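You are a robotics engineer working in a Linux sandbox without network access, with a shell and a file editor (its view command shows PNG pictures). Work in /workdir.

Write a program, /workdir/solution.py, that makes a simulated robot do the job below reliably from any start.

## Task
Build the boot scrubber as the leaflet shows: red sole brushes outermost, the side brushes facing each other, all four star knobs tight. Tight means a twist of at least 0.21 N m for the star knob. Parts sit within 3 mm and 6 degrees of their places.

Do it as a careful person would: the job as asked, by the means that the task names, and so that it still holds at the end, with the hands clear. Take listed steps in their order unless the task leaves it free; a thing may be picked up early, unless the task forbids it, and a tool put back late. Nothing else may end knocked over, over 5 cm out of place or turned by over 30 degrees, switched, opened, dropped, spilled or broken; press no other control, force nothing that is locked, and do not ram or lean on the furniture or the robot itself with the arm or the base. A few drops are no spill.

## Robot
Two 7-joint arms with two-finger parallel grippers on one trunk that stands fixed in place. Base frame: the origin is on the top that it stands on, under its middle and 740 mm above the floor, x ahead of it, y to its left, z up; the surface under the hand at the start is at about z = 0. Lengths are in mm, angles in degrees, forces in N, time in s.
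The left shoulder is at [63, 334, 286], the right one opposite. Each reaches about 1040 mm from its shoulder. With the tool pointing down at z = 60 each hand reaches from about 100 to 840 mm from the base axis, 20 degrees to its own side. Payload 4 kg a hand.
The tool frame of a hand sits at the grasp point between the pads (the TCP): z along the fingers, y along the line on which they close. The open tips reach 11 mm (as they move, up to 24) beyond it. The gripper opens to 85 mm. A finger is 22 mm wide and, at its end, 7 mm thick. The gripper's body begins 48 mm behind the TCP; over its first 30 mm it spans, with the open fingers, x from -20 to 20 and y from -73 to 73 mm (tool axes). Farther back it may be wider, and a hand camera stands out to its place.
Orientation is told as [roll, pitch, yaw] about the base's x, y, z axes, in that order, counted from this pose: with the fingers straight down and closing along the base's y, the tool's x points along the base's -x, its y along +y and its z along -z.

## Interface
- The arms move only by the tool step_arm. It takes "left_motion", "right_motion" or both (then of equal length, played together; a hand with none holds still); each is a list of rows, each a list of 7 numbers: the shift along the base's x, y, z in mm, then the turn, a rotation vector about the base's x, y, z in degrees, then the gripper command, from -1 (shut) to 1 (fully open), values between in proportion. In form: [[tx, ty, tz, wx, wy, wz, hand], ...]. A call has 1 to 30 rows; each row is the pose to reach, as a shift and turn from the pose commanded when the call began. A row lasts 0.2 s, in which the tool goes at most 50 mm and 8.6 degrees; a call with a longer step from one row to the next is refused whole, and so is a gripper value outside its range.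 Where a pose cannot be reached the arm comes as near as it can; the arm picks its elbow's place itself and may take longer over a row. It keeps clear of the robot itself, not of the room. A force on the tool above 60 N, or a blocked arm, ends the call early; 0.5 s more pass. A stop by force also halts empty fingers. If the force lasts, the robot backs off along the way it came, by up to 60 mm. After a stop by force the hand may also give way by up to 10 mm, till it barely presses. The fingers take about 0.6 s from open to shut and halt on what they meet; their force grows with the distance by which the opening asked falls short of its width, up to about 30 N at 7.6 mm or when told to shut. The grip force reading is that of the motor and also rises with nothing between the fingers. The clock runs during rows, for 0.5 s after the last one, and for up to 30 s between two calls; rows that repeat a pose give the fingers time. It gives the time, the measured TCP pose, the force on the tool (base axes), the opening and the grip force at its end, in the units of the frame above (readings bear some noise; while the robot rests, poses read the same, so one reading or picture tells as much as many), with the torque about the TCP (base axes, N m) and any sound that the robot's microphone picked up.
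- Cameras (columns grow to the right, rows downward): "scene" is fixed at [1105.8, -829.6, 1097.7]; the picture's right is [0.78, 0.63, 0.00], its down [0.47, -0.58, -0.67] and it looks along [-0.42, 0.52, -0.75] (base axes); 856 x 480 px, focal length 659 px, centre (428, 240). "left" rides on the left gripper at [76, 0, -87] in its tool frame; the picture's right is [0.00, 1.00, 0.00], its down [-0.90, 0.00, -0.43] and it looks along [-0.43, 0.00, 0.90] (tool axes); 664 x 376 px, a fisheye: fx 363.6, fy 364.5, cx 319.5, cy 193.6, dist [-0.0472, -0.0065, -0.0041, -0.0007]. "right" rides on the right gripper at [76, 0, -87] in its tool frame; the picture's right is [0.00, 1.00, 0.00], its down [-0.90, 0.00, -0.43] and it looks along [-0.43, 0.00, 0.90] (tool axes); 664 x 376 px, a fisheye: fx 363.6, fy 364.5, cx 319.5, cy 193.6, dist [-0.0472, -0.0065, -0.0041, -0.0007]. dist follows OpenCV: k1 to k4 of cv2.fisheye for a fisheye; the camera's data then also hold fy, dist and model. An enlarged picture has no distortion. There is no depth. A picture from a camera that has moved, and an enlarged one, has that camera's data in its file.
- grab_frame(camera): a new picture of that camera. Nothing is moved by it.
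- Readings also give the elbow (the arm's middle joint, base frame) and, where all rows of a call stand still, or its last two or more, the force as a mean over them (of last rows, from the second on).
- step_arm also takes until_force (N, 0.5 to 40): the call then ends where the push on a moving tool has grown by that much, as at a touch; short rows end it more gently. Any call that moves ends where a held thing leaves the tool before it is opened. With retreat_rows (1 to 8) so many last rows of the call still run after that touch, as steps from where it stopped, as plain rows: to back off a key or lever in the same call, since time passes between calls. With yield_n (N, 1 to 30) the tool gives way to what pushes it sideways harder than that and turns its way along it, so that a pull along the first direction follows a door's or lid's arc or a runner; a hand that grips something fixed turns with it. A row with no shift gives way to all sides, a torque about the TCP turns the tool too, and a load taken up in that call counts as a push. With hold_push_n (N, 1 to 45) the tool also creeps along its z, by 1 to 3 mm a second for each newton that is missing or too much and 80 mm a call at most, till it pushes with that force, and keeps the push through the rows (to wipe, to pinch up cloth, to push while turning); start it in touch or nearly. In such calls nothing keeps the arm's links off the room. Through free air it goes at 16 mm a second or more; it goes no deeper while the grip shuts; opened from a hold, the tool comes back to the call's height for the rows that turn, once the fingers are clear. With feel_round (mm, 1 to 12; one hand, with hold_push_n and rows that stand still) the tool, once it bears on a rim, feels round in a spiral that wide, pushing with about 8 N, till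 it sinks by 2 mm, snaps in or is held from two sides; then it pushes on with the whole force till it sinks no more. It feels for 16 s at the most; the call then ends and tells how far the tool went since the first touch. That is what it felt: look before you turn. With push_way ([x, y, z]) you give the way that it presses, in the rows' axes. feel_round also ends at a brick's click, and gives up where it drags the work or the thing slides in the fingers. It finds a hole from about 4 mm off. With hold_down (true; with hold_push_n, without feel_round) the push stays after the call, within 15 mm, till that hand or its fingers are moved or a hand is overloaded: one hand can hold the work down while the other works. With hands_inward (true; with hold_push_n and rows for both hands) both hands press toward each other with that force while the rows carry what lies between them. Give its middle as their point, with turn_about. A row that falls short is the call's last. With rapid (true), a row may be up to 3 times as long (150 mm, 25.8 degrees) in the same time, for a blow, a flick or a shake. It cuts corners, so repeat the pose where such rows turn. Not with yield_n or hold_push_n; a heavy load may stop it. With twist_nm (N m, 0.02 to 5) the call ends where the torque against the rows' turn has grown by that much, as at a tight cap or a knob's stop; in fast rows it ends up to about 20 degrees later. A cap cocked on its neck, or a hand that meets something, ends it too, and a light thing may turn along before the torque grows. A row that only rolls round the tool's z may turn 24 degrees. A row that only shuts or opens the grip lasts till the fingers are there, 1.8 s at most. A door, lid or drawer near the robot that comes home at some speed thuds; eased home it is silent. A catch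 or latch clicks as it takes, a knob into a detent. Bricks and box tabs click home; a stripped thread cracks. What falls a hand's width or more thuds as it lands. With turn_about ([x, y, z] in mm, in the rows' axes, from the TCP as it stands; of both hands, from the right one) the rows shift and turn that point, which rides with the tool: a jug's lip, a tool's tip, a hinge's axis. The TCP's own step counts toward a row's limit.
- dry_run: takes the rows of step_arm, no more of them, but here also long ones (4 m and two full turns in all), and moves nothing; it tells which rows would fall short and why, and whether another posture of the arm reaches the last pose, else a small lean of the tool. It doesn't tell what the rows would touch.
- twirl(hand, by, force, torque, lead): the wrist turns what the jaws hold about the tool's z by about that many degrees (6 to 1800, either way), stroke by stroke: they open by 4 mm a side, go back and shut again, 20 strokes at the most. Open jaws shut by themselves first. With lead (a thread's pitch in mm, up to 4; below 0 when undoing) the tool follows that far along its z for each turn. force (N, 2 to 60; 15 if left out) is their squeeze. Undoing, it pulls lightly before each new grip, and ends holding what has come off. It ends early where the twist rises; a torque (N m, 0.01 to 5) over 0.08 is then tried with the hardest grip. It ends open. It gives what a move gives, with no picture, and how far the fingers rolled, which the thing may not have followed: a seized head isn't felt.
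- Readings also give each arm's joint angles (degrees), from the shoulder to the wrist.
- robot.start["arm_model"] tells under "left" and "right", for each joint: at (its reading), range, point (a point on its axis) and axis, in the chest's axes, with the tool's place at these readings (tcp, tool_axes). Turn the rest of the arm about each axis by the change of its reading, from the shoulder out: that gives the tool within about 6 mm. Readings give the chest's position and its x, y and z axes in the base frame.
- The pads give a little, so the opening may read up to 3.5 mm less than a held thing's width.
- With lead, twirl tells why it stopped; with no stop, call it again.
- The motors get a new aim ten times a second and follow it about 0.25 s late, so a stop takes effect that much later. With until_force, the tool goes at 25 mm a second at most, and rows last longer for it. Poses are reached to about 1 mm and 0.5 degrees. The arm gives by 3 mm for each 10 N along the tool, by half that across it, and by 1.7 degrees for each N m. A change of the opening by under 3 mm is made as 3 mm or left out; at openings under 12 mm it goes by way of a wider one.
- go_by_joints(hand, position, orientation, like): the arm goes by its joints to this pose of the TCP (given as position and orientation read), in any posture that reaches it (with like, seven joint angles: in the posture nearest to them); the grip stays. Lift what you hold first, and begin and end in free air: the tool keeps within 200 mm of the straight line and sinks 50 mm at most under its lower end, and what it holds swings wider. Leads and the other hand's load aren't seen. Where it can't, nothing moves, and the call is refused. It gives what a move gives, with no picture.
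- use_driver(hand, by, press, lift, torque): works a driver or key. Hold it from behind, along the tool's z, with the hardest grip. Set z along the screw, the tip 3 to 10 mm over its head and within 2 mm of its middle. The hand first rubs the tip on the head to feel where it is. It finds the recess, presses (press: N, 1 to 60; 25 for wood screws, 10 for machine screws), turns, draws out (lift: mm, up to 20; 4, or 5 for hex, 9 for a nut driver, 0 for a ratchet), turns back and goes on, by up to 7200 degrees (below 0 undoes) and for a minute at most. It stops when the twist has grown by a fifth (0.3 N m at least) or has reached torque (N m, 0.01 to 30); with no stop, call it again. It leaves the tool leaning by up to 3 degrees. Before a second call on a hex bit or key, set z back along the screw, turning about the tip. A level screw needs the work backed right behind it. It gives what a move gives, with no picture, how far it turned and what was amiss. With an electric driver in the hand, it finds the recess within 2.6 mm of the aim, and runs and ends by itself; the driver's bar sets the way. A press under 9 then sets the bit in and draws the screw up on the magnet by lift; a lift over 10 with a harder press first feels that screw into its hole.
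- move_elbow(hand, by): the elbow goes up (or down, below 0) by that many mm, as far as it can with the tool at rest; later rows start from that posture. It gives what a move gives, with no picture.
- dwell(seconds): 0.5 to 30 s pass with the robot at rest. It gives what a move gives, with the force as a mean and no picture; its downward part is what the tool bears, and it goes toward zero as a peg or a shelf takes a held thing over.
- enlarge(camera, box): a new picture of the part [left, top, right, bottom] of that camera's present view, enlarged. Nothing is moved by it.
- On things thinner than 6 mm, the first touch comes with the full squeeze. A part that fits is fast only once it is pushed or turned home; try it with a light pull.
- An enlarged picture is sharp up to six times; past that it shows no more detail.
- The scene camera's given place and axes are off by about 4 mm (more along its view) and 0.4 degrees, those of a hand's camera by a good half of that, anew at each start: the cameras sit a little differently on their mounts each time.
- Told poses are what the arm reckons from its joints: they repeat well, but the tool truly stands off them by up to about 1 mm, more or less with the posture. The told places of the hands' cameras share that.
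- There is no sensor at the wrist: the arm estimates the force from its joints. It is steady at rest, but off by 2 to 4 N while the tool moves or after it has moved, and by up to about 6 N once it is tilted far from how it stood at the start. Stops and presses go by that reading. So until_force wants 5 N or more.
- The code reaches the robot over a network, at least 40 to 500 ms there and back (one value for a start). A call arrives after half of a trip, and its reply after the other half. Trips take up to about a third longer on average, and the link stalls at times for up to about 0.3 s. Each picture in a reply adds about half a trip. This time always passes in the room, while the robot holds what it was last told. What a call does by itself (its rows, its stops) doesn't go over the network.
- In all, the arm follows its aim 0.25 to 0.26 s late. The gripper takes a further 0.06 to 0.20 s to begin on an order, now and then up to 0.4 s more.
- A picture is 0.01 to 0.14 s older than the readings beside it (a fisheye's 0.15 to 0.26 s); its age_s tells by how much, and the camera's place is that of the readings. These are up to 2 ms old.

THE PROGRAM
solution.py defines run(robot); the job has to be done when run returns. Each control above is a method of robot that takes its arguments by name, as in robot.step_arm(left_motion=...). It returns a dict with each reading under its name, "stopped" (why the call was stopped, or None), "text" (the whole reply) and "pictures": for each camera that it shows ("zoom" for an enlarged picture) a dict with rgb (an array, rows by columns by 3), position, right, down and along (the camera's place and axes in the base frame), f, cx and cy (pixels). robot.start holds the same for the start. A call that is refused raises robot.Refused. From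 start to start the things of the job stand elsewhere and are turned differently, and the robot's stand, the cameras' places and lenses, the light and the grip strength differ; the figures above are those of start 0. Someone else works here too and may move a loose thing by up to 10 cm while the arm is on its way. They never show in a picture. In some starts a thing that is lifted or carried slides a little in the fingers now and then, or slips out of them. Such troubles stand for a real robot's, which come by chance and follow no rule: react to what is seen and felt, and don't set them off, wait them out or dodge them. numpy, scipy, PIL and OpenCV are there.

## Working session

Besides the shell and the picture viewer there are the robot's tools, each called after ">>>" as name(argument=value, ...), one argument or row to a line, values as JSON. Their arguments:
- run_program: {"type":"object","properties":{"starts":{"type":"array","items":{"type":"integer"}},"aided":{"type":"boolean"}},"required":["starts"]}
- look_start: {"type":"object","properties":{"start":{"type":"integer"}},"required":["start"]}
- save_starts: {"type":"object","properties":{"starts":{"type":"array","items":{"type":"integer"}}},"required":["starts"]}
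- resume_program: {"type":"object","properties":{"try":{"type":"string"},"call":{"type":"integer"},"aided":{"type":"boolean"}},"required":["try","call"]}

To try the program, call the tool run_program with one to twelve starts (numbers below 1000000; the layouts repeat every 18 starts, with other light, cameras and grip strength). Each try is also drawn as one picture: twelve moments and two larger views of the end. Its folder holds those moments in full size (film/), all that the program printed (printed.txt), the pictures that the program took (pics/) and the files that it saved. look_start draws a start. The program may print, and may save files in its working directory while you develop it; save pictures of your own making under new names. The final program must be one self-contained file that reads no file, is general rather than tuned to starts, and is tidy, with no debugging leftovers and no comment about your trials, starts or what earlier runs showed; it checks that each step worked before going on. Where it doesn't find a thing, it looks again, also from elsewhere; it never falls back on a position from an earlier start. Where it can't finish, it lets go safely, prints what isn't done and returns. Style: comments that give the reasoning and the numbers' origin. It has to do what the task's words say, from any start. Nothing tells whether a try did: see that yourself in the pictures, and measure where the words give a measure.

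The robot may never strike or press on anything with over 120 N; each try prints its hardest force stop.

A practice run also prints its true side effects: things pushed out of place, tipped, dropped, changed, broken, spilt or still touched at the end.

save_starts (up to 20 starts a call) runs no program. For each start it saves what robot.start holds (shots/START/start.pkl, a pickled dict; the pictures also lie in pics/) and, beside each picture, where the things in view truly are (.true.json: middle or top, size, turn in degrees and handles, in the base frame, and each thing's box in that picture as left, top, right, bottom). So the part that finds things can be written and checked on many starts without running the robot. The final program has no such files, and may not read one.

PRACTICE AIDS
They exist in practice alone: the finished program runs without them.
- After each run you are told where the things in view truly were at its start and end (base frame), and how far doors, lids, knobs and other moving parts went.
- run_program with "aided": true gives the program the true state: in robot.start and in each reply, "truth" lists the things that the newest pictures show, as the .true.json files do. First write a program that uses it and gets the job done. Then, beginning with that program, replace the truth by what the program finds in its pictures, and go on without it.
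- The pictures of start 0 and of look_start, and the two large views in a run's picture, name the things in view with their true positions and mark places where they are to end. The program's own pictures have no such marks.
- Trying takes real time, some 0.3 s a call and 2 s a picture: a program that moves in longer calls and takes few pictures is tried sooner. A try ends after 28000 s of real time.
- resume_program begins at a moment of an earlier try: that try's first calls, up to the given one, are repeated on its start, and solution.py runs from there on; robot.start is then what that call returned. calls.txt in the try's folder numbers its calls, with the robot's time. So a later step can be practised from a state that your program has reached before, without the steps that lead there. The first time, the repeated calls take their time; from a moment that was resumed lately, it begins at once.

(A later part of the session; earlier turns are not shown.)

```bash
cd /workdir && cat src/b_vision.py; ls runs | tail -20; ls dev; cat dev/debug.py; cat dev/mkresume.py; cat dev/x_drop.py
```

```text
# ---------------------------------------------------------------------------------- seeing

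def told_camera(shot):
    T = np.eye(4)
    T[:3] = np.c_[shot['right'], shot['down'], shot['along'], shot['position']]
    return motion(steps_of(T))  # squares the rounded axes


class Picture:
    """An undistorted picture with its camera's pose and the boxes that block its view."""

    def __init__(self, shot, correction=np.eye(4), blocks=()):
        self.told = told_camera(shot)
        self.camera = self.told @ correction
        self.f, self.centre = shot['f'], np.array([shot['cx'], shot['cy']]) - 0.5
        self.image = cv2.GaussianBlur(shot['rgb'].astype(np.float32), (0, 0), 0.7)
        self.blocks = list(blocks)

    def behind(self, blocks):
        """The same picture with more that blocks the view."""
        other = copy(self)
        other.blocks = self.blocks + blocks
        return other

    def project(self, points, camera=None):
        q = apply(inv(self.camera if camera is None else camera), points)
        return q[..., :2] / np.maximum(q[..., 2:], 1.0) * self.f + self.centre

    def on_level(self, pixels, z):
        """Where the rays through these pixels meet the height z."""
        flat = (np.asarray(pixels, float) - self.centre) / self.f
        rays = np.c_[flat, np.ones(len(flat))] @ self.camera[:3, :3].T
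        return self.camera[:3, 3] + rays * (z - self.camera[2, 3]) / np.minimum(rays[:, 2:], -0.2)

    def sample(self, pixels):
        pixels = pixels.astype(np.float32)
        return cv2.remap(self.image, pixels[..., 0], pixels[..., 1], cv2.INTER_LINEAR,
                         borderMode=cv2.BORDER_REPLICATE)

    def shows(self, points):
        pixels = self.project(points)
        seen = np.all((pixels > 4) & (pixels < np.array(self.image.shape[1::-1]) - 5), axis=-1)
        for T, low, high in self.blocks:
            eye = apply(inv(T), self.camera[:3, 3])
            way = apply(inv(T), points) - eye + 1e-9
            a, b = (low - eye) / way, (high - eye) / way
            enter, leave = np.minimum(a, b).max(-1), np.maximum(a, b).min(-1)
            seen &= ~((enter < leave) & (enter < 1) & (leave > 0))
        return seen

    def patch(self, T, xs, ys, z):
        """The colours (one row each) on a grid in the frame T, as far as it is in view."""
        grid = np.stack(np.meshgrid(np.linspace(*xs, 40), np.linspace(*ys, 9), [z]), -1)
        points = apply(T, grid[:, :, 0])
        return self.sample(self.project(points))[self.shows(points)]


def edge_hits(picture, T, edges, reach):
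    """For each model point in view, the best edge within reach (mm) across the outline.

    Returns the model's rows, the pixels found, the normals in the picture and the weights.
    """
    points = apply(T, edges[:, :3])
    seen = picture.shows(points)
    edges, points = edges[seen], points[seen]
    if not len(edges):
        return edges, np.zeros((0, 2)), np.zeros((0, 2)), np.zeros(0)
    at = picture.project(points)
    along = picture.project(points + np.cross([0, 0, 1], edges[:, 3:6]) @ T[:3, :3].T) - at
    out = picture.project(points + edges[:, 3:6] @ T[:3, :3].T) - at
    normal = along[:, ::-1] * [1, -1] / np.linalg.norm(along, axis=1)[:, None]
    normal *= np.sign(np.sum(normal * out, 1))[:, None]
    span = max(2.5, reach * np.median(np.linalg.norm(along, axis=1)))
    offsets = np.arange(-np.ceil(span) - 1, np.ceil(span) + 1.1, 0.5)
    profile = picture.sample(at[:, None] + offsets[:, None] * normal[:, None])
    change = profile[:, :-4] - profile[:, 4:]  # inside less outside, 2 pixels apart
    offsets = offsets[2:-2]
    strength = np.linalg.norm(change, axis=2)
    strength[edges[:, 6:7] * change[..., 0] < 0] = 0  # red tells wood and steel from tray and plate
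    peak = np.zeros_like(strength, bool)
    peak[:, 1:-1] = (strength[:, 1:-1] >= strength[:, :-2]) & (strength[:, 1:-1] > strength[:, 2:])
    # The root and the window keep a strong edge nearby from outbidding a fair one at the place.
    k = np.argmax(peak * np.sqrt(strength) * np.exp(-(offsets / span) ** 2), 1)
    k, rows = k.clip(1, len(offsets) - 2), np.arange(len(edges))
    before, best, after = (strength[rows, k + d] for d in (-1, 0, 1))
    shift = offsets[k] + (0.25 * (after - before) / (2 * best - before - after + 1e-6)).clip(-1, 1)
    contrast = best / (profile[rows, k + 2].max(1) + 30)
    weight = edges[:, 7] * peak[rows, k] * np.clip((contrast - 0.04) / 0.08, 0, 1)
    return edges, at + shift[:, None] * normal, normal, weight


def misses(picture, T, hits, camera=None):
    edges, found, normal, _ = hits
    return np.sum((picture.project(apply(T, edges[:, :3]), camera) - found) * normal, 1)


def solve(residuals, x, spread, weight, scale):
    """Gauss-Newton on pixel residuals; those beyond scale fade, and x is held to 0 by spread."""
    for _ in range(4):
        r = residuals(x)
        J = np.array([(residuals(x + 0.01 * unit) - r) / 0.01 for unit in np.eye(len(x))]).T
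        w = weight / (1 + (r / scale) ** 2) ** 2
        prior = 1 / np.square(spread)
        x = x - np.linalg.solve(J.T @ (J * w[:, None]) + np.diag(prior), J.T @ (w * r) + prior * x)
    return x


def agreement(picture, T, edges):
    """The share of the model's points in view that lie on an edge, and the share in view.

    A bar's long sides still match when it is shifted along them, so its ends and holes are
    counted apart, and the lower share holds.
    """
    hits = rows, _, _, weight = edge_hits(picture, T, edges, 0.6)
    ends = np.abs(rows[:, 4]) < 1
    if ends.sum() < 5:
        return 0.0, 0.0
    size = picture.f / np.linalg.norm(T[:3, 3] - picture.camera[:3, 3])  # pixels for each mm
    miss, sign = misses(picture, T, hits), rows[:, 6]
    glare = np.clip(weight @ (miss * sign) / (weight @ sign ** 2 + 1), -1, 1)
    good = weight * (np.abs(miss - glare * sign) < max(0.9, 0.35 * size))
    return min(good.sum() / rows[:, 7].sum(), good[ends].sum() / rows[ends, 7].sum()), \
        len(rows) / len(edges)


def fit(picture, guess, edges, spread, reach=4.0):
    """Moves the model onto the picture's edges; spread tells how sure the guess is, by axis.
    The seventh unknown is the glare, by which all that is bright grows, up to about a pixel."""
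    x = np.zeros(7)
    size = picture.f / np.linalg.norm(guess[:3, 3] - picture.camera[:3, 3])
    for span in (reach, 0.6 * reach, 0.3 * reach, 0.8, 0.6):
        hits = edge_hits(picture, guess @ motion(x), edges, span)
        x = solve(lambda x: misses(picture, guess @ motion(x), hits) + x[6] * hits[0][:, 6], x,
                  (*spread, 0.3), hits[3], max(0.8, 0.7 * span * size))
    return guess @ motion(x)


def best_fit(picture, guesses, edges, spread):
    """The best of the fits from several guesses, with its agreement; the first wins near ties.
    The first guess itself takes part, since a fit may stray to other edges."""
    fits = [fit(picture, guess, edges, spread, 3.0) for guess in guesses] + guesses[:1]
    quality = np.array([agreement(picture, T, edges)[0] for T in fits])
    best = np.argmax(quality + 0.05 * (np.arange(len(fits)) == 0))
    return fits[best], quality[best]


def matches(picture, kind, z, count):
    """Rough poses for a part with its underside at z: where its outline best meets the edges
    of the picture, redrawn as a plan of that height."""
    cell = 1.0 if kind.round else 2.0 if kind is PLATE else 1.5
    h, w = picture.image.shape[:2]
    corners = picture.on_level([(0, 0), (w, 0), (0, h), (w, h)], z + kind.top)[:, :2]
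    low = np.maximum(corners.min(0), [100, -800])  # the top within the arms' reach
    high = np.minimum(corners.max(0), [950, 800])
    xs, ys = (np.arange(a, b, cell) for a, b in zip(low, high))
    plan = np.stack(np.meshgrid(xs, ys, [z + kind.top], indexing='ij'), -1)[:, :, 0]
    image = cv2.GaussianBlur(picture.sample(picture.project(plan)), (0, 0), 0.7)
    slope = (np.gradient(image, axis=0) + 1j * np.gradient(image, axis=1)) \
        / (image.max(2, keepdims=True) + 30) * picture.shows(plan)[..., None]
    signed = slope[..., 0] / np.hypot(np.abs(slope[..., 0]), 0.04)
    unsigned = np.sum(slope ** 2, 2) / (np.sum(np.abs(slope) ** 2, 2) + 0.04 ** 2)
    shape = [cv2.getOptimalDFTSize(n + int(kind.high[0] / cell)) for n in signed.shape]
    spectra = [np.fft.fft2(a.astype(np.complex64), shape) for a in (signed, unsigned)]
    # In a bar's plan its long sides count least: any two parallel lines would match them.
    weight = np.where((np.abs(kind.edges[:, 4]) == 1) & (kind is not PLATE), 0.5, 1.0)
    turn = np.degrees(2.5 * cell / kind.high[0])  # the step that moves its ends by 2.5 cells
    best, best_yaw = np.full(signed.shape, -np.inf), np.zeros(signed.shape)
    for yaw in np.arange(0, min(kind.period, 180) or 1, min(turn, 10)):
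        R = pose(yaw=yaw)[:2, :2]
        i, j = np.round(kind.edges[:, :2] @ R.T / cell).astype(int).T
        normal = (kind.edges[:, 3:5] @ R.T) @ [1, 1j]
        sign, total = kind.edges[:, 6], 0
        for spectrum, values in zip(spectra, (-sign * normal, (sign == 0) * normal ** 2)):
            if np.any(values):
                template = np.zeros(shape, np.complex64)
                np.add.at(template, (i, j), values * weight)
                total = total + spectrum * np.conj(np.fft.fft2(template))
        score = np.fft.ifft2(total).real[:len(xs), :len(ys)]
        best_yaw[score > best] = yaw
        best = np.maximum(best, score)
    found = []
    for _ in range(count):
        i, j = np.unravel_index(np.argmax(best), best.shape)
        found.append(pose(xs[i], ys[j], z, best_yaw[i, j]))
        offset = (plan[..., :2] - [xs[i], ys[j]]) @ found[-1][:2, :2]
        best[(np.abs(offset[..., 0]) < max(15, 0.5 * kind.high[0])) & (np.abs(offset[..., 1]) < 15)] = -np.inf
    return found


def looks_like(picture, kind, T):
    """Whether the colours on a fitted outline are those of the part. Ratios count most, since
    exposure varies. Lamp and camera tint what is grey to 0.8 to 1.45 times as much red as blue,
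    and a knob that mirrors the lamp reaches a brightness of 170."""
    def colour(xs, ys, z=kind.top, statistic=np.median):
        colours = picture.patch(T, xs, ys, z)
        return statistic(colours, 0) + 1 if len(colours) > 20 else np.full(3, np.nan)

    half_x, half_y = (0.5 if kind is KNOB else 0.6) * kind.boxes[0][1, :2]
    r, g, b = colour((-half_x, half_x), (-half_y, half_y))
    if kind is PLATE:
        return g > 0.98 * r and g > 1.08 * b
    if kind in (RED, BLACK):
        r, g, b = colour((-60, 60), (-7, 7), 28, np.mean)
        wood = np.nanmax([colour((80, 87), (-10, 10)), colour((-87, -80), (-10, 10)), [1] * 3], 0)
        is_red = r / g > 1.3 * wood[0] / wood[1]
        return wood[0] > wood[2] and g < 0.6 * wood[1] and is_red == (kind is RED)
    if kind is SIDE:
        return r > 1.15 * b
    if kind is SCRAPER:  # a bright strip on its own, unlike the leaflet's margin
        beside = max(colour((-50, 50), ys)[2] for ys in ((5, 9), (-9, -5)))
        return r < 1.5 * b and not beside > 0.8 * b
    if kind is CLAMP:
        return 0.75 * b < r < 1.4 * b and g > 100
    grain = colour((-half_x, half_x), (-half_y, half_y), statistic=np.std)[0]  # bristles have much
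    return max(r, g, b) < 195 and 0.6 * b < r < 1.8 * b and (kind is SLEEVE or grain < 9 + 0.04 * r)


def bristles_to_plus_y(picture, T):
    """Turns a side brush's frame so that its bristles, the streaky side, point to +y."""
    def streaks(side):
        points = apply(T, [[[x, side * y, 30] for x in np.arange(-60, 60, 0.5)] for y in (24, 32, 40)])
        change = np.abs(np.diff(picture.sample(picture.project(points))[..., 0]))
        seen = picture.shows(points)[:, 1:]
        return np.median(change[seen]) if seen.sum() > 50 else 0.0
    return T if streaks(1) > streaks(-1) else T @ pose(yaw=180)


def detect(picture, kind, level):
    """The poses of the parts of this kind that lie at about that height, the clearest first."""
    # A long part tells its height by its size, and one with holes also its tilt.
    spread = (10, 10, 2, 0.1, 0.1, 10) if kind.round else (10, 10, 8, 0.1, 0.1 if kind is SCRAPER else 3, 5)
    found = []
    for guess in matches(picture, kind, level, 10):
        T = fit(picture, guess, kind.edges, spread, 2.0 if kind.round else 4.0)
        quality, share = agreement(picture, T, kind.edges)
        if share > 0.5 and quality > kind.quality and looks_like(picture, kind, T):
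            if kind.round:  # its chamfer makes it look larger in some lights, so the level holds
                top = picture.project(apply(T, [[0, 0, kind.top]]))
                T = pose(*picture.on_level(top, level + kind.top)[0, :2], level, heading(T))
            found.append((quality, bristles_to_plus_y(picture, T) if kind is SIDE else T))
    return distinct([T for _, T in sorted(found, key=lambda pair: -pair[0])])


def distinct(poses):
    """Of poses that must mean the same part, the first."""
    return [T for k, T in enumerate(poses) if all(apart(T, other) > 18 for other in poses[:k])]


def calibrated(views, plate):
    """The error of a camera's mount, and the plate's pose, that explain all these views."""
    def residuals(x):
        return np.concatenate([misses(picture, plate @ pose(*x[6:8], 0, x[8]), hits,
                                      picture.told @ motion(x[:6])) for picture, hits in views])
    weight = np.concatenate([hits[3] for _, hits in views])
    x = np.zeros(9)
    for scale in (30.0, 5.0, 1.0):
        x = solve(residuals, x, (3, 3, 5, 0.4, 0.4, 0.4, 30, 30, 5), weight, scale)
    return motion(x[:6]), plate @ pose(*x[6:8], 0, x[8]), np.median(np.abs(residuals(x)))
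024_start58
024_start59
024_start60
024_start61
024_start62
024_start63
024_start72
024_start74
025_start75
025_start76
025_start77
025_start78
025_start82
025_start83
025_start84
025_start85
025_start86
025_start87
025_start88
025_start91
_resume.py
ba.py
debug.py
el.py
exp1.py
exp2.py
kn.py
lib0.py
mkresume.py
ms.py
off.py
src_v2
stop6.py
sub.py
t1.py
t10.py
t11.py
t12.py
t13.py
t14.py
t15.py
t16.py
t17.py
t18.py
t19.py
t2.py
t20.py
t21.py
t22.py
t23.py
t24.py
t25.py
t26.py
t27.py
t28.py
t29.py
t3.py
t30.py
t31.py
t4.py
t5.py
t6.py
t7.py
t8.py
t9.py
x_drop.py
x_elbow.py
x_knob.py


# ======== development only ========
import time as _time, traceback as _tb, pickle as _pk, inspect as _in_
np.set_printoptions(precision=2, suppress=True, linewidth=200)
_N = [0]; _CLOCK = [0]; _PICS = []; _HELD = []; _J = []; _STATES = {}; _ALL = []
def _log(*a):
    with open('log.txt', 'a') as f: print(*a, file=f)
def _s(v):
    if isinstance(v, np.ndarray) and v.shape == (4, 4):
        e = Rotation.from_matrix(v[:3, :3] if v[2, 2] > 0 else v[:3, :3] @ DOWN[:3, :3]).as_euler('xyz', degrees=True)
        return '<%.1f %.1f %.1f r%.1f p%.1f y%.1f>' % (*v[:3, 3], *e)
    if isinstance(v, (Arm, Kind)): return v.name
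    if isinstance(v, Seat): return f'{v.kind.name}#{SEATS.index(v)}'
    if isinstance(v, Grasp): return f'G({v.arm.name[0]} {v.point.round(1)} y{v.yaw:.0f} l{v.lean:.0f} w{v.width:.0f}/{v.opening:.0f})'
    if isinstance(v, Picture): return 'pic%s' % getattr(v, 'n', '')
    if isinstance(v, (list, tuple)): return '[' + ' '.join(_s(x) for x in v) + ']'
    if isinstance(v, float): return '%.2f' % v
    if isinstance(v, np.ndarray) and v.size > 12: return '..'
    if callable(v): return '-'
    return str(v)
class _Robot:
    def __init__(s, r): s._r = r; s.start = r.start; s.Refused = r.Refused
    def __getattr__(s, name):
        f = getattr(s._r, name)
        def g(**k):
            try: r = f(**k)
            except s.Refused as e: _log('      REFUSED', name, e); raise
            _N[0] += 1
            if 'clock' in r: _CLOCK[0] = r['clock']
            return r
        return g
_call = Arm.call
def _c(self, control, aim=None, **k):
    r = _call(self, control, aim, **k)
    g = lambda n: r[self.name + '_' + n]
    extra = [l for l in r['text'].split('\n') if l and not l.startswith(('left_', 'right_', 'chest', 'clock', 'left joints', 'right joints'))]
    err = ''
    if aim is not None: d = steps_of(inv(aim) @ self.pose); err = 'err %s' % (aim[:3, :3] @ d[:3]).round(1)
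    _log('     ', _N[0], control[:5], self.name[0], 't', r['clock'], _s(self.pose), err, 'F', g('ft_force'), g('torque'), 'w', g('width'), 'q7', int(g('joint angles')[6]), 'el', g('elbow'), 'sl %d' % self.slope(self.pose),
         {a: b for a, b in k.items() if 'motion' not in a and a != 'hand'} or '', extra or '')
    return r
Arm.call = _c
_look = Arm.look
def _l(self):
    p = _look(self); p.n = _N[0]; _PICS.append((p.n, self.name, self.correction, self.pose, self.opening)); _LAST[:] = [p]; return p
_LAST = []
Arm.look = _l
_BF = []
_bf = best_fit
def best_fit(*a):
    _BF[:] = _bf(*a); return tuple(_BF)
_watch = Job.watch
def _w(self, *a, **k):
    load = self.load
    try: return _watch(self, *a, **k)
    except Trouble as e: _log('  !! watch', e); raise
    finally:
        p = _LAST[0]; T = load.pose
        _log('   HELD', load.kind.name, _s(p), 'slide', steps_of(inv(load.first) @ load.held).round(1), 'on plate', _s(inv(self.plate) @ T), 'q', np.round(agreement(p, T, load.kind.edges), 2), 'w', load.arm.opening)
        _HELD.append((p.n, load.kind.name, load.held, self.plate))
Job.watch = _w
def _state(j):
    return dict(plate=j.plate, corr=[a.correction for a in j.arms], offset=[a.offset.copy() for a in j.arms], command=[a.command for a in j.arms],
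                seen={k.name: v[:] for k, v in j.seen.items()}, done=len(j.done), vacated=j.vacated[:])
def _wrap(name):
    f = getattr(Job, name)
    def w(self, *a, **k):
        if name == 'install': _STATES[_N[0]] = _state(self)
        if name in ('fetch', 'mount', 'calibrate', 'install', 'set_down', 'pull_clear'): _log('>>', name, _s(a), 'call', _N[0])
        try: r = f(self, *a, **k)
        except Trouble as e:
            if not hasattr(e, 'told'): e.told = 1; _log('  !!', name, e)
            raise
        if name == 'fit_plate': a = a[:1]
        if name == 'sinks': a = (a[1], steps_of(a[2])[[0, 1, 5]])
        if name not in ('fetch', 'mount', 'install', 'free_hands', 'set_down', 'pull_clear') and not (name == 'loose' and not r):
            _log('  ', name, _s(a), '->', _s(r), 'pic%s' % _LAST[0].n if _LAST else '', 'plate ' + _s(self.plate) if 'plate' in name and self.plate is not None and name != 'fit_plate' else '', 'corr %s' % steps_of(a[0].correction) if name == 'calibrate' else '', '', _s([steps_of(inv(self.plate @ a[0].pose) @ _BF[0]), _BF[1]]) if name in ('sits', 'see_knob') else '')
        return r
    setattr(Job, name, w)
for _n, _f in list(vars(Job).items()):
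    if _in_.isfunction(_f) and not _in_.isgeneratorfunction(_f) and _n not in ('__init__', 'watch', 'arms_by_distance', 'look_at', 'look_down', 'marks', 'tool_at', 'look_at_plate', 'let_go', 'plan', 'built', 'obstacles', 'make_way', 'count', 'yaws', 'over', 'close_on', 'berths'): _wrap(_n)
_init = Job.__init__
def _in(self, robot): _init(self, robot); _J.append(self)
Job.__init__ = _in
_run = run
def run(robot):
    t = _time.time()
    try: _run(_Robot(robot))
    except SystemExit: pass
    except Exception: _log(_tb.format_exc()); print(_tb.format_exc()[-600:])
    finally:
        _pk.dump((_PICS, _HELD, _STATES), open('dbg.pkl', 'wb'))
        print('done', len(_J[0].done), 'calls', _N[0], 'clock', _CLOCK[0], 'real %.0f' % (_time.time() - t), 'cpu %.0f' % _time.process_time())
# mkresume.py run index_of_seat -> dev/_resume.py ; prints the call to resume from
import sys,pickle,base64
S=pickle.load(open(f'/workdir/runs/{sys.argv[1]}/dbg.pkl','rb'))[2]
n=[k for k,v in S.items() if v['done']==int(sys.argv[2])][0]
open('/workdir/dev/_resume.py','w').write(f'''
import base64 as _b
_ST=_pk.loads(_b.b64decode({base64.b64encode(pickle.dumps(S[n]))!r}))
_N[0]={n}
def _build(self):
    self.plate=_ST['plate']; self.done=list(SEATS[:_ST['done']]); self.vacated=_ST.get('vacated',[])
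    for a,c,m in zip(self.arms,_ST['corr'],_ST['command']): a.correction,a.command=c,m
    for a,o in zip(self.arms,_ST['offset']): a.offset=o
    self.arms[0].call('dwell',seconds=1); self.arms[1].call('dwell',seconds=0.5)
    self.seen={{k:_ST['seen'][k.name] for k in self.seen}}
    self.finish() if hasattr(self,'finish') else [(self.install(s),self.done.append(s)) for s in SEATS[len(self.done):]]
Job.build=_build
_ainit=Arm.__init__
def _ai(self,robot,name):
    robot.start.setdefault('pictures',{{}})
    if name not in robot.start['pictures']: robot.start['pictures'][name]=robot.grab_frame(camera=name)['pictures'][name]
    _ainit(self,robot,name)
Arm.__init__=_ai
''')
print('resume from',n)

def _build(self):
    import random
    rnd = random.Random(int(abs(self.robot.start['left_position'][0]) * 10) + int(self.robot.start['pictures']['scene']['rgb'].sum()))
    for arm in self.arms: arm.unfold()
    self.find_plate()
    for arm in self.arms: self.calibrate(arm)
    for i in (8, 4, 1, 14, 6, 12, 9, 15):
        seat = SEATS[i]
        try:
            kind = seat.kind
            self.seen[kind] = [T for T in self.seen[kind] if T[2, 3] < 20]
            for rough in self.search(kind):
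                arm, grasp = self.plan(kind, rough, rough)
                if arm is not None and self.take(arm, kind, rough, grasp): break
            else: continue
            h = rnd.choice([0, 20, 50, 90])
            if h: arm.go(raised(arm.aim, h), rest=0)
            origin = self.load.origin
            arm.grip(kind.width + 5); self.load = None
            arm.rise()
            p = self.look_down(origin[:3, 3], 250)
            _log('DROP', kind.name, 30 + h, _s(p))
        except Trouble as e:
            _log('DROPFAIL', e); self.load = None; self.recover()
    r, l = self.arms
    try:
        l.park(); r.set_opening(45); r.travel(tool(520, -20, 300, 270))
        l.go(tool(520, 300, 380, 270))
        l.go(pose(520, 130, 300) @ pose(roll=-62) @ tool(0, 0, 0, 270))
        for w, yw in ((45, 270), (22, 270), (0, 270), (85, 270), (45, 180)):
            r.set_opening(w); r.go(tool(520, -20, 300, yw), rest=5); _log('FINGER', w, _s(l.look()), _s(r.pose), r.opening)
    except Trouble as e: _log('FAIL', e)
Job.build = _build
```

```bash
cd /workdir && cat l.sh h.sh v.py; ls runs/025_start86 runs/025_start86/pics | head -30; sed -n 268,318p src/d_job.py | tail -5; grep -n "def fetch" -A 24 src/d_job.py
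```

```text
#!/bin/sh
# l.sh run pattern before after
grep -B${3:-5} -A${4:-5} -m${5:-1} -E "$2" runs/$1/log.txt | sed -e 's/  */ /g; s/\[ /[/g; s/step_ //; s/on plate //; s/spacer //g; s/ q7 .*sl [0-9-]*//; s/\] \[[-0-9., ]*\] w/] w/' | cut -c1-${6:-190}
#!/bin/sh
# h.sh run seat : held lines and troubles for one seat
awk -v s="#$2]" '/>> install/{f=index($0,s)} f' runs/$1/log.txt | grep -E "${3:-HELD|!!|sits}" | grep -v '!! mount.*\(slid\|slipped\|as it was\)' | sed -e 's/  */ /g; s/\[ /[/g; s/step_ //; s/on plate //; s/HELD [a-z ]*pic//; s/slide //; s/ q7 .*sl [0-9-]*//; s/\] \[[-0-9., ]*\] w/] w/; s/-0\.0 /0 /g; s/-\?0\. /0 /g' | cut -c1-${4:-150}
# v.py run out cols scale n...
exec(open('/workdir/dev/off.py').read())
a=sys.argv;Run(a[1]).show([int(x) for x in a[5:]],f'/workdir/pics/{a[2]}.png',int(a[3]),scale=float(a[4]))
runs/025_start86:
calls.txt
dbg.pkl
film.png
log.txt
printed.txt
solution.py
            else:
                self.pull_clear(kind, T)
        raise Trouble(f'no {kind.name} is to be had')

    def close_on(self, kind, T, grasp):
291:    def fetch(self, seat):
292-        """Finds and takes a part for the seat."""
293-        kind, place = seat.kind, self.plate @ seat.pose
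294-        for rough in islice(self.search(kind), 12):
295-            T = self.inspect(kind, rough)
296-            if T is None:
297-                continue
298-            # Only a part that lay flat is sure to sit well in the pads, so another is laid flat
299-            # first. A round one that the near arm can't bring to its stud is handed on that way.
300-            berths = self.berths(kind, place)
301-            direct = [place] if lies_flat(T) or not berths else []
302-            detours = (berth for berth in berths
303-                       if not direct or kind.round and self.plan(kind, berth, place))
304-            for goal in chain(direct, detours):
305-                grasp = self.plan(kind, T, goal)
306-                if grasp is not None:
307-                    if self.take(kind, T, grasp):
308-                        if goal is place:
309-                            return
310-                        if lies_flat(T):
311-                            self.watch()
312-                        self.set_down(goal)
313-                    break
314-            else:
315-                self.pull_clear(kind, T)ls: cannot access 'runs/025_start86/pics': No such file or directory
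```

```bash
cd /workdir && grep -n -v "^      [0-9]* step_" runs/025_start86/log.txt | sed -n 30,130p | cut -c1-230
```

```text
81:   loose [pic72 side brush 5.00] -> [<435.6 -258.0 -42.6 r-0.0 p5.0 y92.9>] pic72    
82:   loose [pic72 spacer sleeve 5.00] -> [<611.4 -403.3 5.0 r0.0 p0.0 y0.0> <402.0 -410.9 5.0 r0.0 p0.0 y-0.0> <471.8 -408.3 5.0 r0.0 p0.0 y-0.0> <541.6 -405.8 5.0 r0.0 p0.0 y-0.0>] pic72    
83:   loose [pic72 scraper bar 5.00] -> [<383.8 -264.7 5.1 r0.0 p0.0 y92.1> <343.5 -266.1 4.0 r0.0 p0.0 y92.1>] pic72    
84:   loose [pic72 red sole brush 20.00] -> [<553.7 -253.9 15.0 r-0.0 p-2.0 y92.3>] pic72    
87:   loose [pic75 red sole brush 4.56] -> [<496.5 -257.1 4.8 r-0.0 p0.2 y92.1> <554.5 -255.1 4.9 r-0.0 p0.1 y92.1>] pic75    
88:   inspect [red sole brush <497.2 -257.4 4.6 r0.0 p0.1 y92.1>] -> <496.6 -257.3 5.0 r-0.0 p0.0 y92.1> pic75    
91:   take [red sole brush <496.6 -257.3 5.0 r-0.0 p0.0 y92.1> G(r [ 496.  -243.3    7.5] y272 l26 w28/42)] -> False pic78    
94:   loose [pic81 red sole brush 5.00] -> [<505.5 -319.4 5.5 r0.0 p0.5 y92.3> <555.0 -255.5 4.5 r-0.0 p0.2 y92.1>] pic81    
95:   loose [pic81 red sole brush 5.00] -> [<505.5 -319.4 5.6 r0.0 p0.5 y92.3> <555.0 -255.5 4.5 r-0.0 p0.2 y92.1>] pic81    
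96:   loose [pic81 red sole brush -1.00] -> [<505.5 -319.4 5.3 r0.0 p0.4 y92.3> <555.0 -255.5 4.5 r-0.0 p0.2 y92.1>] pic81    
97:   loose [pic81 red sole brush 11.00] -> [<505.4 -319.5 5.8 r0.0 p0.6 y92.3>] pic81    
98:   inspect [red sole brush <496.6 -257.3 5.0 r-0.0 p0.0 y92.1>] -> None pic81    
101:   loose [pic84 red sole brush 5.76] -> [<505.3 -319.2 4.7 r0.0 p0.4 y92.3> <554.9 -255.8 4.8 r-0.0 p0.0 y92.1>] pic84    
102:   inspect [red sole brush <505.4 -319.5 5.8 r0.0 p0.6 y92.3>] -> <505.3 -319.4 5.0 r-0.0 p0.0 y92.3> pic84    
108:   take [red sole brush <505.3 -319.4 5.0 r-0.0 p0.0 y92.3> G(r [ 504.8 -305.4    7.5] y272 l26 w28/42)] -> True pic90    
109:>> mount [red sole brush#0] call 91
112:  !! mount the right hand ended 1 mm short (stopped in row 2 (right hand): the held thing left the tool; the commanded pose is now the measured one)
120:   fit_plate [pic101] -> [<504.1 49.1 0.0 r0.0 p-0.0 y-1.0> 1.00 0.93] pic101    
121:   measure_plate [pic101] -> True pic101 plate <504.1 49.1 0.0 r0.0 p-0.0 y-1.0>   
126:   sits [red sole brush#0] -> False pic107    [[1.02 1.79 1.14 0.   0.   1.4 ] 0.13]
127:>> fetch [red sole brush#0] call 107
134:   loose [pic114 red sole brush 5.00] -> [<555.2 -255.1 5.0 r-0.0 p0.6 y92.0>] pic114    
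135:   loose [pic114 black sole brush 5.00] -> [<439.5 -259.3 4.8 r0.0 p1.0 y92.3> <613.2 -253.0 4.7 r0.0 p0.1 y92.0>] pic114    
136:   loose [pic114 spacer sleeve 5.00] -> [<611.6 -403.1 5.0 r0.0 p0.0 y0.0> <402.1 -410.7 5.0 r0.0 p0.0 y0.0> <541.7 -405.6 5.0 r0.0 p0.0 y0.0> <471.9 -408.2 5.0 r0.0 p0.0 y-0.0>] pic114    
137:   loose [pic114 scraper bar 5.00] -> [<343.5 -265.9 3.6 r0.0 p0.0 y92.1> <383.7 -264.4 4.3 r0.0 p0.0 y92.1>] pic114    
138:   loose [pic114 red sole brush 20.00] -> [<553.7 -253.7 15.1 r-0.0 p-2.0 y92.3>] pic114    
141:   loose [pic117 red sole brush 4.95] -> [<554.9 -255.4 4.4 r0.0 p0.3 y92.1>] pic117    
142:   inspect [red sole brush <555.2 -255.1 5.0 r-0.0 p0.6 y92.0>] -> <554.9 -255.6 5.0 r-0.0 p0.0 y92.1> pic117    
148:   take [red sole brush <554.9 -255.6 5.0 r-0.0 p0.0 y92.1> G(r [ 554.4 -241.6    7.5] y272 l26 w28/42)] -> True pic123    
149:>> mount [red sole brush#0] call 124
152:   HELD red sole brush pic127 slide [ 0.2 -0.1 -1.1  0.  -0.5  0.1] on plate <-0.1 -4.3 159.5 r-0.1 p-0.8 y90.1> q [0.87 0.43] w 27.9
153:   fit_plate [pic127] -> [<504.6 48.7 -0.5 r0.0 p-0.0 y-1.0> 1.00 0.94] pic127    
154:   measure_plate [pic127] -> True pic127 plate <504.6 48.7 -0.5 r0.0 p-0.0 y-1.0>   
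157:   HELD red sole brush pic130 slide [ 0.2 -0.1 -0.5 -0.  -0.   0.1] on plate <68.8 -0.0 37.9 r-0.1 p0.3 y90.1> q [1.   0.43] w 27.9
160:   HELD red sole brush pic133 slide [ 0.2 -0.2 -1.1  0.  -0.6  0.1] on plate <68.9 -0.2 11.7 r-0.0 p-0.2 y90.2> q [0.9  0.43] w 27.9
161:   sinks [12.00 [0. 0. 0.]] -> True pic133    
163:   HELD red sole brush pic135 slide [ 0.2 -0.2 -1.4  0.  -0.8  0.1] on plate <69.1 0.1 8.7 r-0.1 p-0.4 y90.2> q [0.97 0.43] w 27.9
164:   sinks [9.00 [0. 0. 0.]] -> True pic135    
173:   sits [red sole brush#0] -> True pic144    [[ 0.48  0.1   0.15  0.    0.   -0.27] 0.94]
174:>> install [black sole brush#1] call 144
175:>> fetch [black sole brush#1] call 144
182:   loose [pic151 black sole brush 4.81] -> [<438.9 -259.7 4.6 r0.0 p0.2 y92.1>] pic151    
183:   inspect [black sole brush <439.5 -259.3 4.8 r0.0 p1.0 y92.3>] -> <438.9 -259.8 5.0 r-0.0 p0.0 y92.1> pic151    
189:   take [black sole brush <438.9 -259.8 5.0 r-0.0 p0.0 y92.1> G(r [ 438.4 -245.8    7.5] y272 l26 w28/42)] -> True pic157    
190:>> mount [black sole brush#1] call 158
193:   HELD black sole brush pic161 slide [ 0.1 -0.1 -0.9  0.  -0.6  0.1] on plate <-0.1 -4.1 159.6 r0.0 p-0.8 y90.5> q [0.87 0.43] w 27.9
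194:   fit_plate [pic161] -> [<504.5 48.9 -0.4 r0.0 p-0.0 y-1.1> 1.00 0.89] pic161    
195:   measure_plate [pic161] -> True pic161 plate <504.5 48.9 -0.4 r0.0 p-0.0 y-1.1>   
199:  !! mount the right hand ended 9 mm short (None)
204:>> set_down [<438.4 -260.3 5.0 r-0.0 p0.0 y92.1>] call 168
216:   fit_plate [pic180] -> [<504.2 49.1 -0.2 r0.0 p-0.0 y-1.0> 1.00 0.92] pic180    
217:   measure_plate [pic180] -> True pic180 plate <504.2 49.1 -0.2 r0.0 p-0.0 y-1.0>   
222:   sits [black sole brush#1] -> False pic186    [[ 1.37 -0.63  1.3  -0.    0.   -0.68] 0.20]
223:>> fetch [black sole brush#1] call 186
230:   loose [pic193 black sole brush 5.00] -> [<439.2 -258.8 5.0 r0.0 p1.5 y92.4> <613.2 -253.2 4.4 r0.0 p0.1 y92.1>] pic193    
231:   loose [pic193 spacer sleeve 5.00] -> [<541.7 -405.8 5.0 r0.0 p0.0 y0.0> <402.2 -410.8 5.0 r0.0 p0.0 y0.0> <611.5 -403.2 5.0 r0.0 p0.0 y0.0> <471.9 -408.3 5.0 r0.0 p0.0 y0.0>] pic193    
232:   loose [pic193 scraper bar 5.00] -> [<383.8 -264.7 4.3 r0.0 p0.0 y92.1> <343.8 -266.2 4.0 r0.0 p0.0 y92.1>] pic193    
233:   loose [pic193 black sole brush 20.00] -> [<609.9 -251.7 15.5 r0.0 p-1.3 y92.4> <440.5 -257.3 14.5 r-0.0 p0.3 y92.2>] pic193    
236:   loose [pic196 black sole brush 5.03] -> [<438.4 -258.9 4.6 r-0.0 p0.3 y92.1>] pic196    
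237:   inspect [black sole brush <439.2 -258.8 5.0 r0.0 p1.5 y92.4>] -> <438.4 -259.1 5.0 r-0.0 p0.0 y92.1> pic196    
243:   take [black sole brush <438.4 -259.1 5.0 r-0.0 p0.0 y92.1> G(r [ 437.9 -245.1    7.5] y272 l26 w28/42)] -> True pic202    
244:>> mount [black sole brush#1] call 203
247:   HELD black sole brush pic206 slide [ 0.1 -0.  -0.6 -0.  -0.3  0. ] on plate <0.1 -4.9 159.9 r-0.2 p-0.3 y89.8> q [0.84 0.43] w 27.9
248:   fit_plate [pic206] -> [<504.2 48.8 -0.4 r0.0 p-0.0 y-1.1> 1.00 0.92] pic206    
249:   measure_plate [pic206] -> True pic206 plate <504.2 48.8 -0.4 r0.0 p-0.0 y-1.1>   
253:  !! mount the right hand ended 9 mm short (None)
258:>> set_down [<438.2 -260.0 5.0 r-0.0 p0.0 y92.0>] call 213
270:   fit_plate [pic225] -> [<504.3 49.2 -0.0 r0.0 p-0.0 y-1.1> 1.00 0.92] pic225    
271:   measure_plate [pic225] -> True pic225 plate <504.3 49.2 -0.0 r0.0 p-0.0 y-1.1>   
276:   sits [black sole brush#1] -> False pic231    [[ 1.13 -0.52  0.78 -0.    0.   -0.72] 0.17]
277:>> fetch [black sole brush#1] call 231
284:   loose [pic238 black sole brush 5.00] -> [<439.6 -258.8 4.9 r0.0 p1.3 y93.0> <613.0 -253.2 4.3 r0.0 p0.2 y92.0>] pic238    
285:   loose [pic238 spacer sleeve 5.00] -> [<611.2 -403.3 5.0 r0.0 p0.0 y0.1> <541.4 -405.8 5.0 r0.0 p0.0 y-0.0> <402.0 -410.9 5.0 r0.0 p0.0 y0.0> <471.7 -408.4 5.0 r0.0 p0.0 y-0.0>] pic238    
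286:   loose [pic238 scraper bar 5.00] -> [<383.5 -264.7 4.2 r0.0 p0.0 y92.1> <343.7 -266.1 4.3 r0.0 p0.0 y92.1>] pic238    
287:   loose [pic238 black sole brush 20.00] -> [<441.0 -257.4 14.3 r-0.0 p-0.0 y92.8> <609.8 -251.8 15.2 r0.0 p-1.5 y92.5>] pic238    
290:   loose [pic241 black sole brush 4.87] -> [<439.1 -258.9 4.3 r0.0 p0.3 y92.8>] pic241    
291:   inspect [black sole brush <439.6 -258.8 4.9 r0.0 p1.3 y93.0>] -> <439.1 -259.0 5.0 r0.0 p0.0 y92.8> pic241    
297:   take [black sole brush <439.1 -259.0 5.0 r0.0 p0.0 y92.8> G(r [ 438.4 -245.     7.5] y273 l26 w28/42)] -> True pic247    
298:>> mount [black sole brush#1] call 248
301:   HELD black sole brush pic251 slide [ 0.2 -0.1 -0.8  0.  -0.4  0. ] on plate <-0.1 -5.0 159.4 r-0.2 p-0.3 y90.0> q [0.85 0.43] w 27.9
302:   fit_plate [pic251] -> [<504.3 48.8 -0.6 r0.0 p-0.0 y-1.0> 1.00 0.92] pic251    
303:   measure_plate [pic251] -> True pic251 plate <504.3 48.8 -0.6 r0.0 p-0.0 y-1.0>   
307:  !! mount the right hand ended 9 mm short (None)
312:>> set_down [<439.1 -259.4 5.0 r0.0 p0.0 y92.8>] call 258
324:   fit_plate [pic270] -> [<504.4 48.9 -0.0 r0.0 p-0.0 y-1.0> 1.00 0.92] pic270    
325:   measure_plate [pic270] -> True pic270 plate <504.4 48.9 -0.0 r0.0 p-0.0 y-1.0>   
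330:   sits [black sole brush#1] -> False pic276    [[ 1.47 -0.    1.01 -0.   -0.   -0.41] 0.18]
331:>> fetch [black sole brush#1] call 276
338:   loose [pic283 black sole brush 5.00] -> [<440.3 -257.8 4.9 r0.0 p1.1 y92.9> <613.2 -253.4 4.1 r0.0 p-0.4 y92.2>] pic283    
339:   loose [pic283 spacer sleeve 5.00] -> [<611.4 -403.4 5.0 r0.0 p0.0 y0.0> <471.8 -408.5 5.0 r0.0 p0.0 y-0.0> <541.5 -405.9 5.0 r0.0 p0.0 y0.0> <402.0 -411.1 5.0 r0.0 p0.0 y0.0>] pic283    
340:   loose [pic283 scraper bar 5.00] -> [<343.3 -266.2 3.3 r0.0 p0.0 y92.1> <383.3 -264.7 3.5 r0.0 p0.0 y92.1>] pic283    
341:   loose [pic283 black sole brush 20.00] -> [<441.3 -256.7 12.2 r0.0 p0.1 y92.8> <609.9 -252.0 15.2 r0.0 p-1.5 y92.5>] pic283    
344:   loose [pic286 black sole brush 4.88] -> [<439.8 -258.1 4.7 r0.0 p0.2 y92.7>] pic286    
345:   inspect [black sole brush <440.3 -257.8 4.9 r0.0 p1.1 y92.9>] -> <439.8 -258.2 5.0 r-0.0 p0.0 y92.7> pic286    
351:   take [black sole brush <439.8 -258.2 5.0 r-0.0 p0.0 y92.7> G(r [ 439.2 -244.2    7.5] y273 l26 w28/42)] -> True pic292    
352:>> mount [black sole brush#1] call 293
355:   HELD black sole brush pic296 slide [ 0.1  0.  -0.4 -0.  -0.2 -0. ] on plate <-0.7 -6.0 159.5 r-0.2 p-0.0 y90.2> q [0.81 0.43] w 27.9
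356:   fit_plate [pic296] -> [<504.0 48.8 -0.6 r0.0 p-0.0 y-1.0> 1.00 0.89] pic296    
357:   measure_plate [pic296] -> True pic296 plate <504.0 48.8 -0.6 r0.0 p-0.0 y-1.0>   
361:  !! mount the right hand ended 9 mm short (None)
366:>> set_down [<439.9 -258.4 5.0 r-0.0 p0.0 y92.7>] call 303
```

View /workdir/runs/025_start86/film.png

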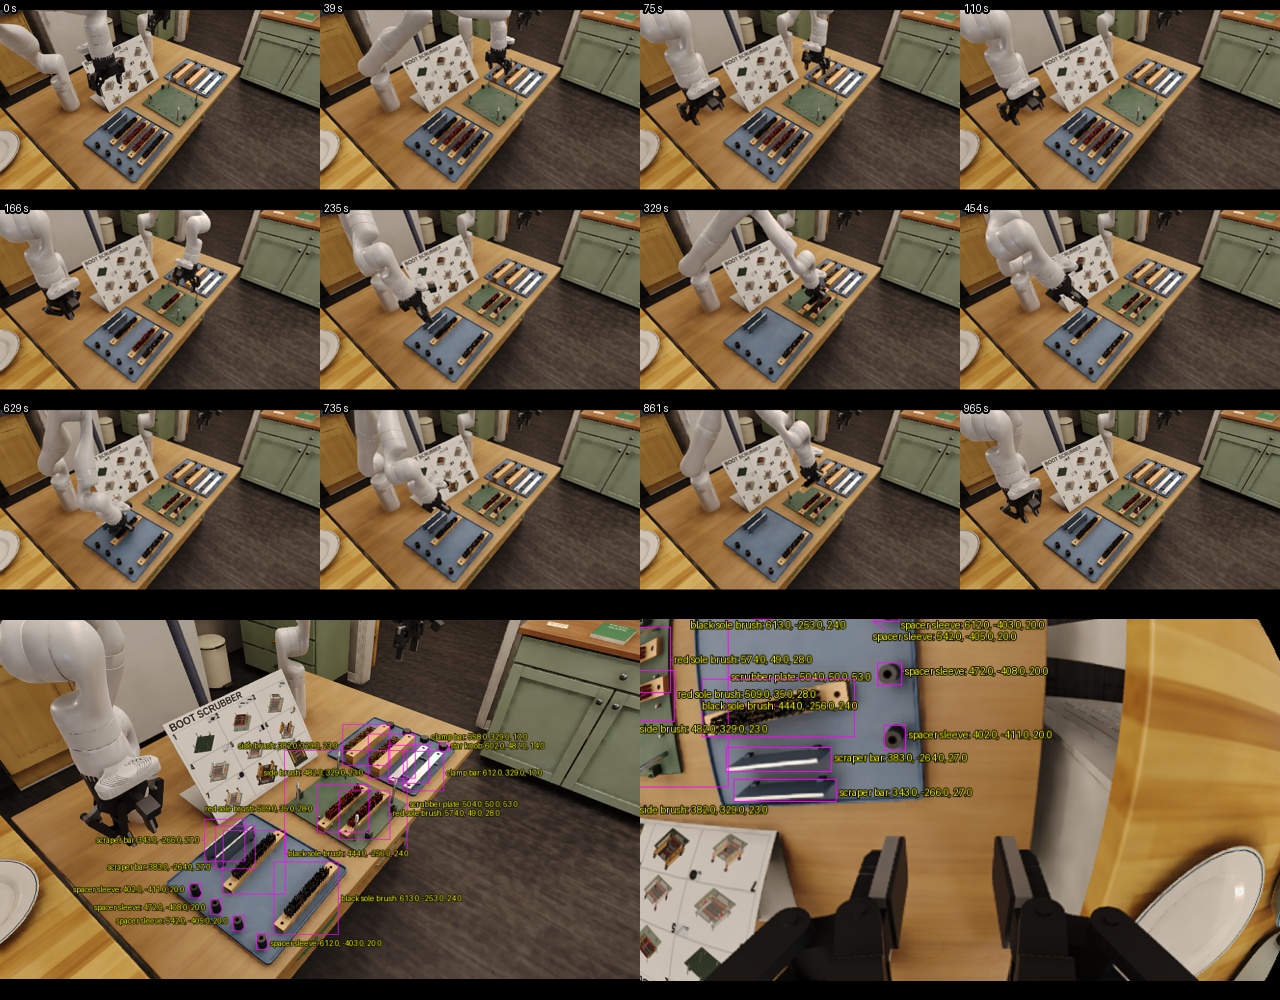

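```bash
cd /workdir && sed -n 105,116p runs/025_start86/log.txt | cut -c1-330; sed -n 190,204p runs/025_start86/log.txt | cut -c1-300; cat runs/025_start86/printed.txt
```

```text
      88 step_ r t 143.1 <505.1 -315.9 33.5 r-0.1 p25.4 y-87.8> err [ 0.1 -0.2  0.1] F [2.6, -0.3, 0.9] [-0.19, 0.44, 0.35] w 42.2 q7 113 el [328.1, -493.0, 566.1] sl 44 {'until_force': 10} 
      89 step_ r t 144.5 <505.1 -315.4 33.8 r0.1 p25.5 y-87.6> err [0.  0.3 0.4] F [1.2, 0.5, 0.8] [-0.4, 0.32, 0.17] w 27.9 q7 113 el [327.9, -494.1, 566.0] sl 44  
      91 step_ r t 146.1 <505.0 -315.9 53.7 r0.1 p25.4 y-87.6> err [-0.1 -0.3  0.2] F [1.2, 1.4, -1.4] [-0.43, 0.16, 0.08] w 27.9 q7 113 el [318.1, -486.0, 580.0] sl 46 {'until_force': 15} 
   take [red sole brush <505.3 -319.4 5.0 r-0.0 p0.0 y92.3> G(r [ 504.8 -305.4    7.5] y272 l26 w28/42)] -> True pic90    
>> mount [red sole brush#0] call 91
      92 step_ r t 148.8 <504.5 -24.1 182.7 r0.3 p25.6 y-90.3> err [ 0.4  0.3 -0.9] F [3.0, 1.6, -1.3] [-0.64, 0.45, 0.24] w 27.9 q7 74 el [292.2, -312.9, 636.9] sl 58  
      93 step_ r t 149.9 <503.4 48.5 188.7 r0.0 p25.6 y-90.8> err [-0.5  0.1 -0.3] F [0.1, 0.8, 1.0] [-0.51, -0.04, 0.16] w 0.0 q7 64 el [301.2, -269.9, 625.0] sl 55  ['heard: thud', 'stopped in row 2 (right hand): the held thing left the tool; the commanded pose is now the measured one']
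  !! mount the right hand ended 1 mm short (stopped in row 2 (right hand): the held thing left the tool; the commanded pose is now the measured one)
      94 step_ r t 151.1 <503.5 48.3 188.6 r0.0 p25.7 y-90.8> err [ 0.1 -0.2 -0.1] F [-0.1, 0.7, 1.0] [-0.49, -0.08, 0.07] w 0.0 q7 64 el [301.0, -269.8, 625.9] sl 55  
      95 step_ r t 154.7 <443.0 -330.6 269.5 r0.1 p6.9 y-156.2> err [ 0.7  1.1 -0.8] F [3.0, -0.2, -0.7] [-0.18, 0.53, 0.01] w 0.0 q7 28 el [119.9, -334.9, 702.0] sl 81  
      96 step_ r t 156.0 <419.9 -470.0 300.0 r-0.2 p0.2 y179.8> err [-0.1 -0.   0. ] F [1.1, 1.1, -0.4] [-0.31, 0.28, 0.03] w 0.0 q7 24 el [141.0, -351.9, 698.0] sl 78  
      97 step_ r t 156.8 <419.9 -469.7 299.7 r-0.1 p0.2 y180.0> err [-0.1  0.3 -0.3] F [0.9, 1.5, -0.8] [-0.36, 0.28, 0.04] w 0.0 q7 24 el [141.0, -350.9, 697.9] sl 78  
>> mount [black sole brush#1] call 158
      159 step_ r t 249.8 <504.9 48.8 188.2 r-0.1 p25.3 y-90.8> err [ 0.6  0.2 -0.4] F [0.3, -0.4, -0.6] [-0.12, 0.09, 0.12] w 27.9 q7 81 el [263.2, -203.1, 632.0] sl 55  
      160 step_ r t 251.0 <504.2 48.8 188.7 r0.0 p25.4 y-90.7> err [-0.1  0.2  0.1] F [0.7, 0.8, -0.6] [-0.28, 0.14, 0.08] w 27.9 q7 81 el [262.0, -203.9, 633.0] sl 55  
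   HELD black sole brush pic161 slide [ 0.1 -0.1 -0.9  0.  -0.6  0.1] on plate <-0.1 -4.1 159.6 r0.0 p-0.8 y90.5> q [0.87 0.43] w 27.9
   fit_plate [pic161] -> [<504.5 48.9 -0.4 r0.0 p-0.0 y-1.1> 1.00 0.89] pic161    
   measure_plate [pic161] -> True pic161 plate <504.5 48.9 -0.4 r0.0 p-0.0 y-1.1>   
      162 step_ r t 252.2 <527.6 52.4 161.4 r0.1 p24.6 y-91.2> err [ 0.1 -0.5 -0.6] F [-0.4, -0.9, -1.1] [-0.26, 0.02, 0.15] w 27.9 q7 82 el [283.9, -188.0, 613.2] sl 50  
      163 step_ r t 253.8 <528.6 53.7 74.7 r0.2 p25.1 y-91.1> err [1.1 0.8 8.6] F [-2.3, -1.7, 13.4] [-0.2, 0.42, 0.45] w 27.9 q7 91 el [323.8, -178.0, 576.0] sl 43  
      164 step_ r t 254.9 <530.0 53.8 74.2 r0.3 p25.1 y-91.2> err [2.5 0.9 8.1] F [-3.7, -2.4, 24.7] [-0.32, 0.44, -0.07] w 28.6 q7 91 el [325.0, -178.1, 574.8] sl 43  
  !! mount the right hand ended 9 mm short (None)
      165 step_ r t 256.1 <530.1 53.9 74.2 r0.3 p25.2 y-91.2> err [ 0.1  0.1 -0. ] F [-3.2, -2.2, 24.1] [-0.2, 0.39, -0.13] w 28.6 q7 91 el [325.0, -178.1, 574.8] sl 43  
      166 step_ r t 257.5 <526.0 51.7 77.2 r0.0 p24.3 y-91.1> err [ -4.   -2.1 -17. ] F [2.0, 0.7, -2.2] [-0.2, 0.28, 0.09] w 28.6 q7 89 el [321.0, -176.0, 578.0] sl 43 {'until_force': 15} 
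      167 step_ r t 259.5 <526.2 51.7 145.9 r0.2 p24.4 y-91.0> err [ -3.8  -2.1 -16.1] F [0.7, 0.2, -0.6] [-0.13, 0.19, 0.06] w 28.6 q7 83 el [290.1, -188.0, 608.1] sl 49  
      168 step_ r t 260.4 <530.4 54.3 162.1 r0.1 p25.1 y-91.6> err [0.4 0.5 0.1] F [1.3, 0.3, -1.2] [-0.26, 0.27, 0.19] w 28.6 q7 82 el [287.1, -190.9, 612.1] sl 50  
>> set_down [<438.4 -260.3 5.0 r-0.0 p0.0 y92.1>] call 168
Part 1 of 18: the right hand ended 1 mm short (stopped in row 2 (right hand): the held thing left the tool; the commanded pose is now the measured one).
Part 2 of 18: the right hand ended 9 mm short (None).
Part 2 of 18: the right hand ended 9 mm short (None).
Part 2 of 18: the right hand ended 9 mm short (None).
Part 2 of 18: the right hand ended 9 mm short (None).
Part 2 of 18: the right hand ended 8 mm short (None).
Part 2 of 18: the right hand ended 9 mm short (None).
Part 2 of 18: the right hand ended 9 mm short (None).
Part 2 of 18: the right hand ended 9 mm short (None).
Part 2 of 18: the right hand ended 10 mm short (None).
Part 2 of 18: the right hand ended 9 mm short (None).
Stopped: the black sole brush couldn't be fitted.
Not done: black sole brush, black sole brush, red sole brush, scraper bar, scraper bar, clamp bar, clamp bar, spacer sleeve, spacer sleeve, spacer sleeve, spacer sleeve, side brush, side brush, star knob, star knob, star knob, star knob.
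done 1 calls 582 clock 965.2 real 1036 cpu 119
```

```bash
cd /workdir && for d in runs/01[5-9]_* runs/02*; do [ -f $d/log.txt ] || continue; awk -v d=$(basename $d) '/>> install/{s=$3" "$4" "$5} /left the tool/ && /step_/{print d, s, $1, $5, $6,$7,$8}' $d/log.txt; done | column -t | cut -c1-120; ls runs | cut -c1-3 | uniq -c | tr '\n' ' '
```

```text
      1 002       1 003       3 004       1 005       3 006       4 007       1 008       1 009       1 010       1 011       8 012       6 013      12 014       2 015       8 016       1 017      10 018      10 019       1 020       1 021       1 022       1 023      12 024      12 025 bash: column: command not found
```

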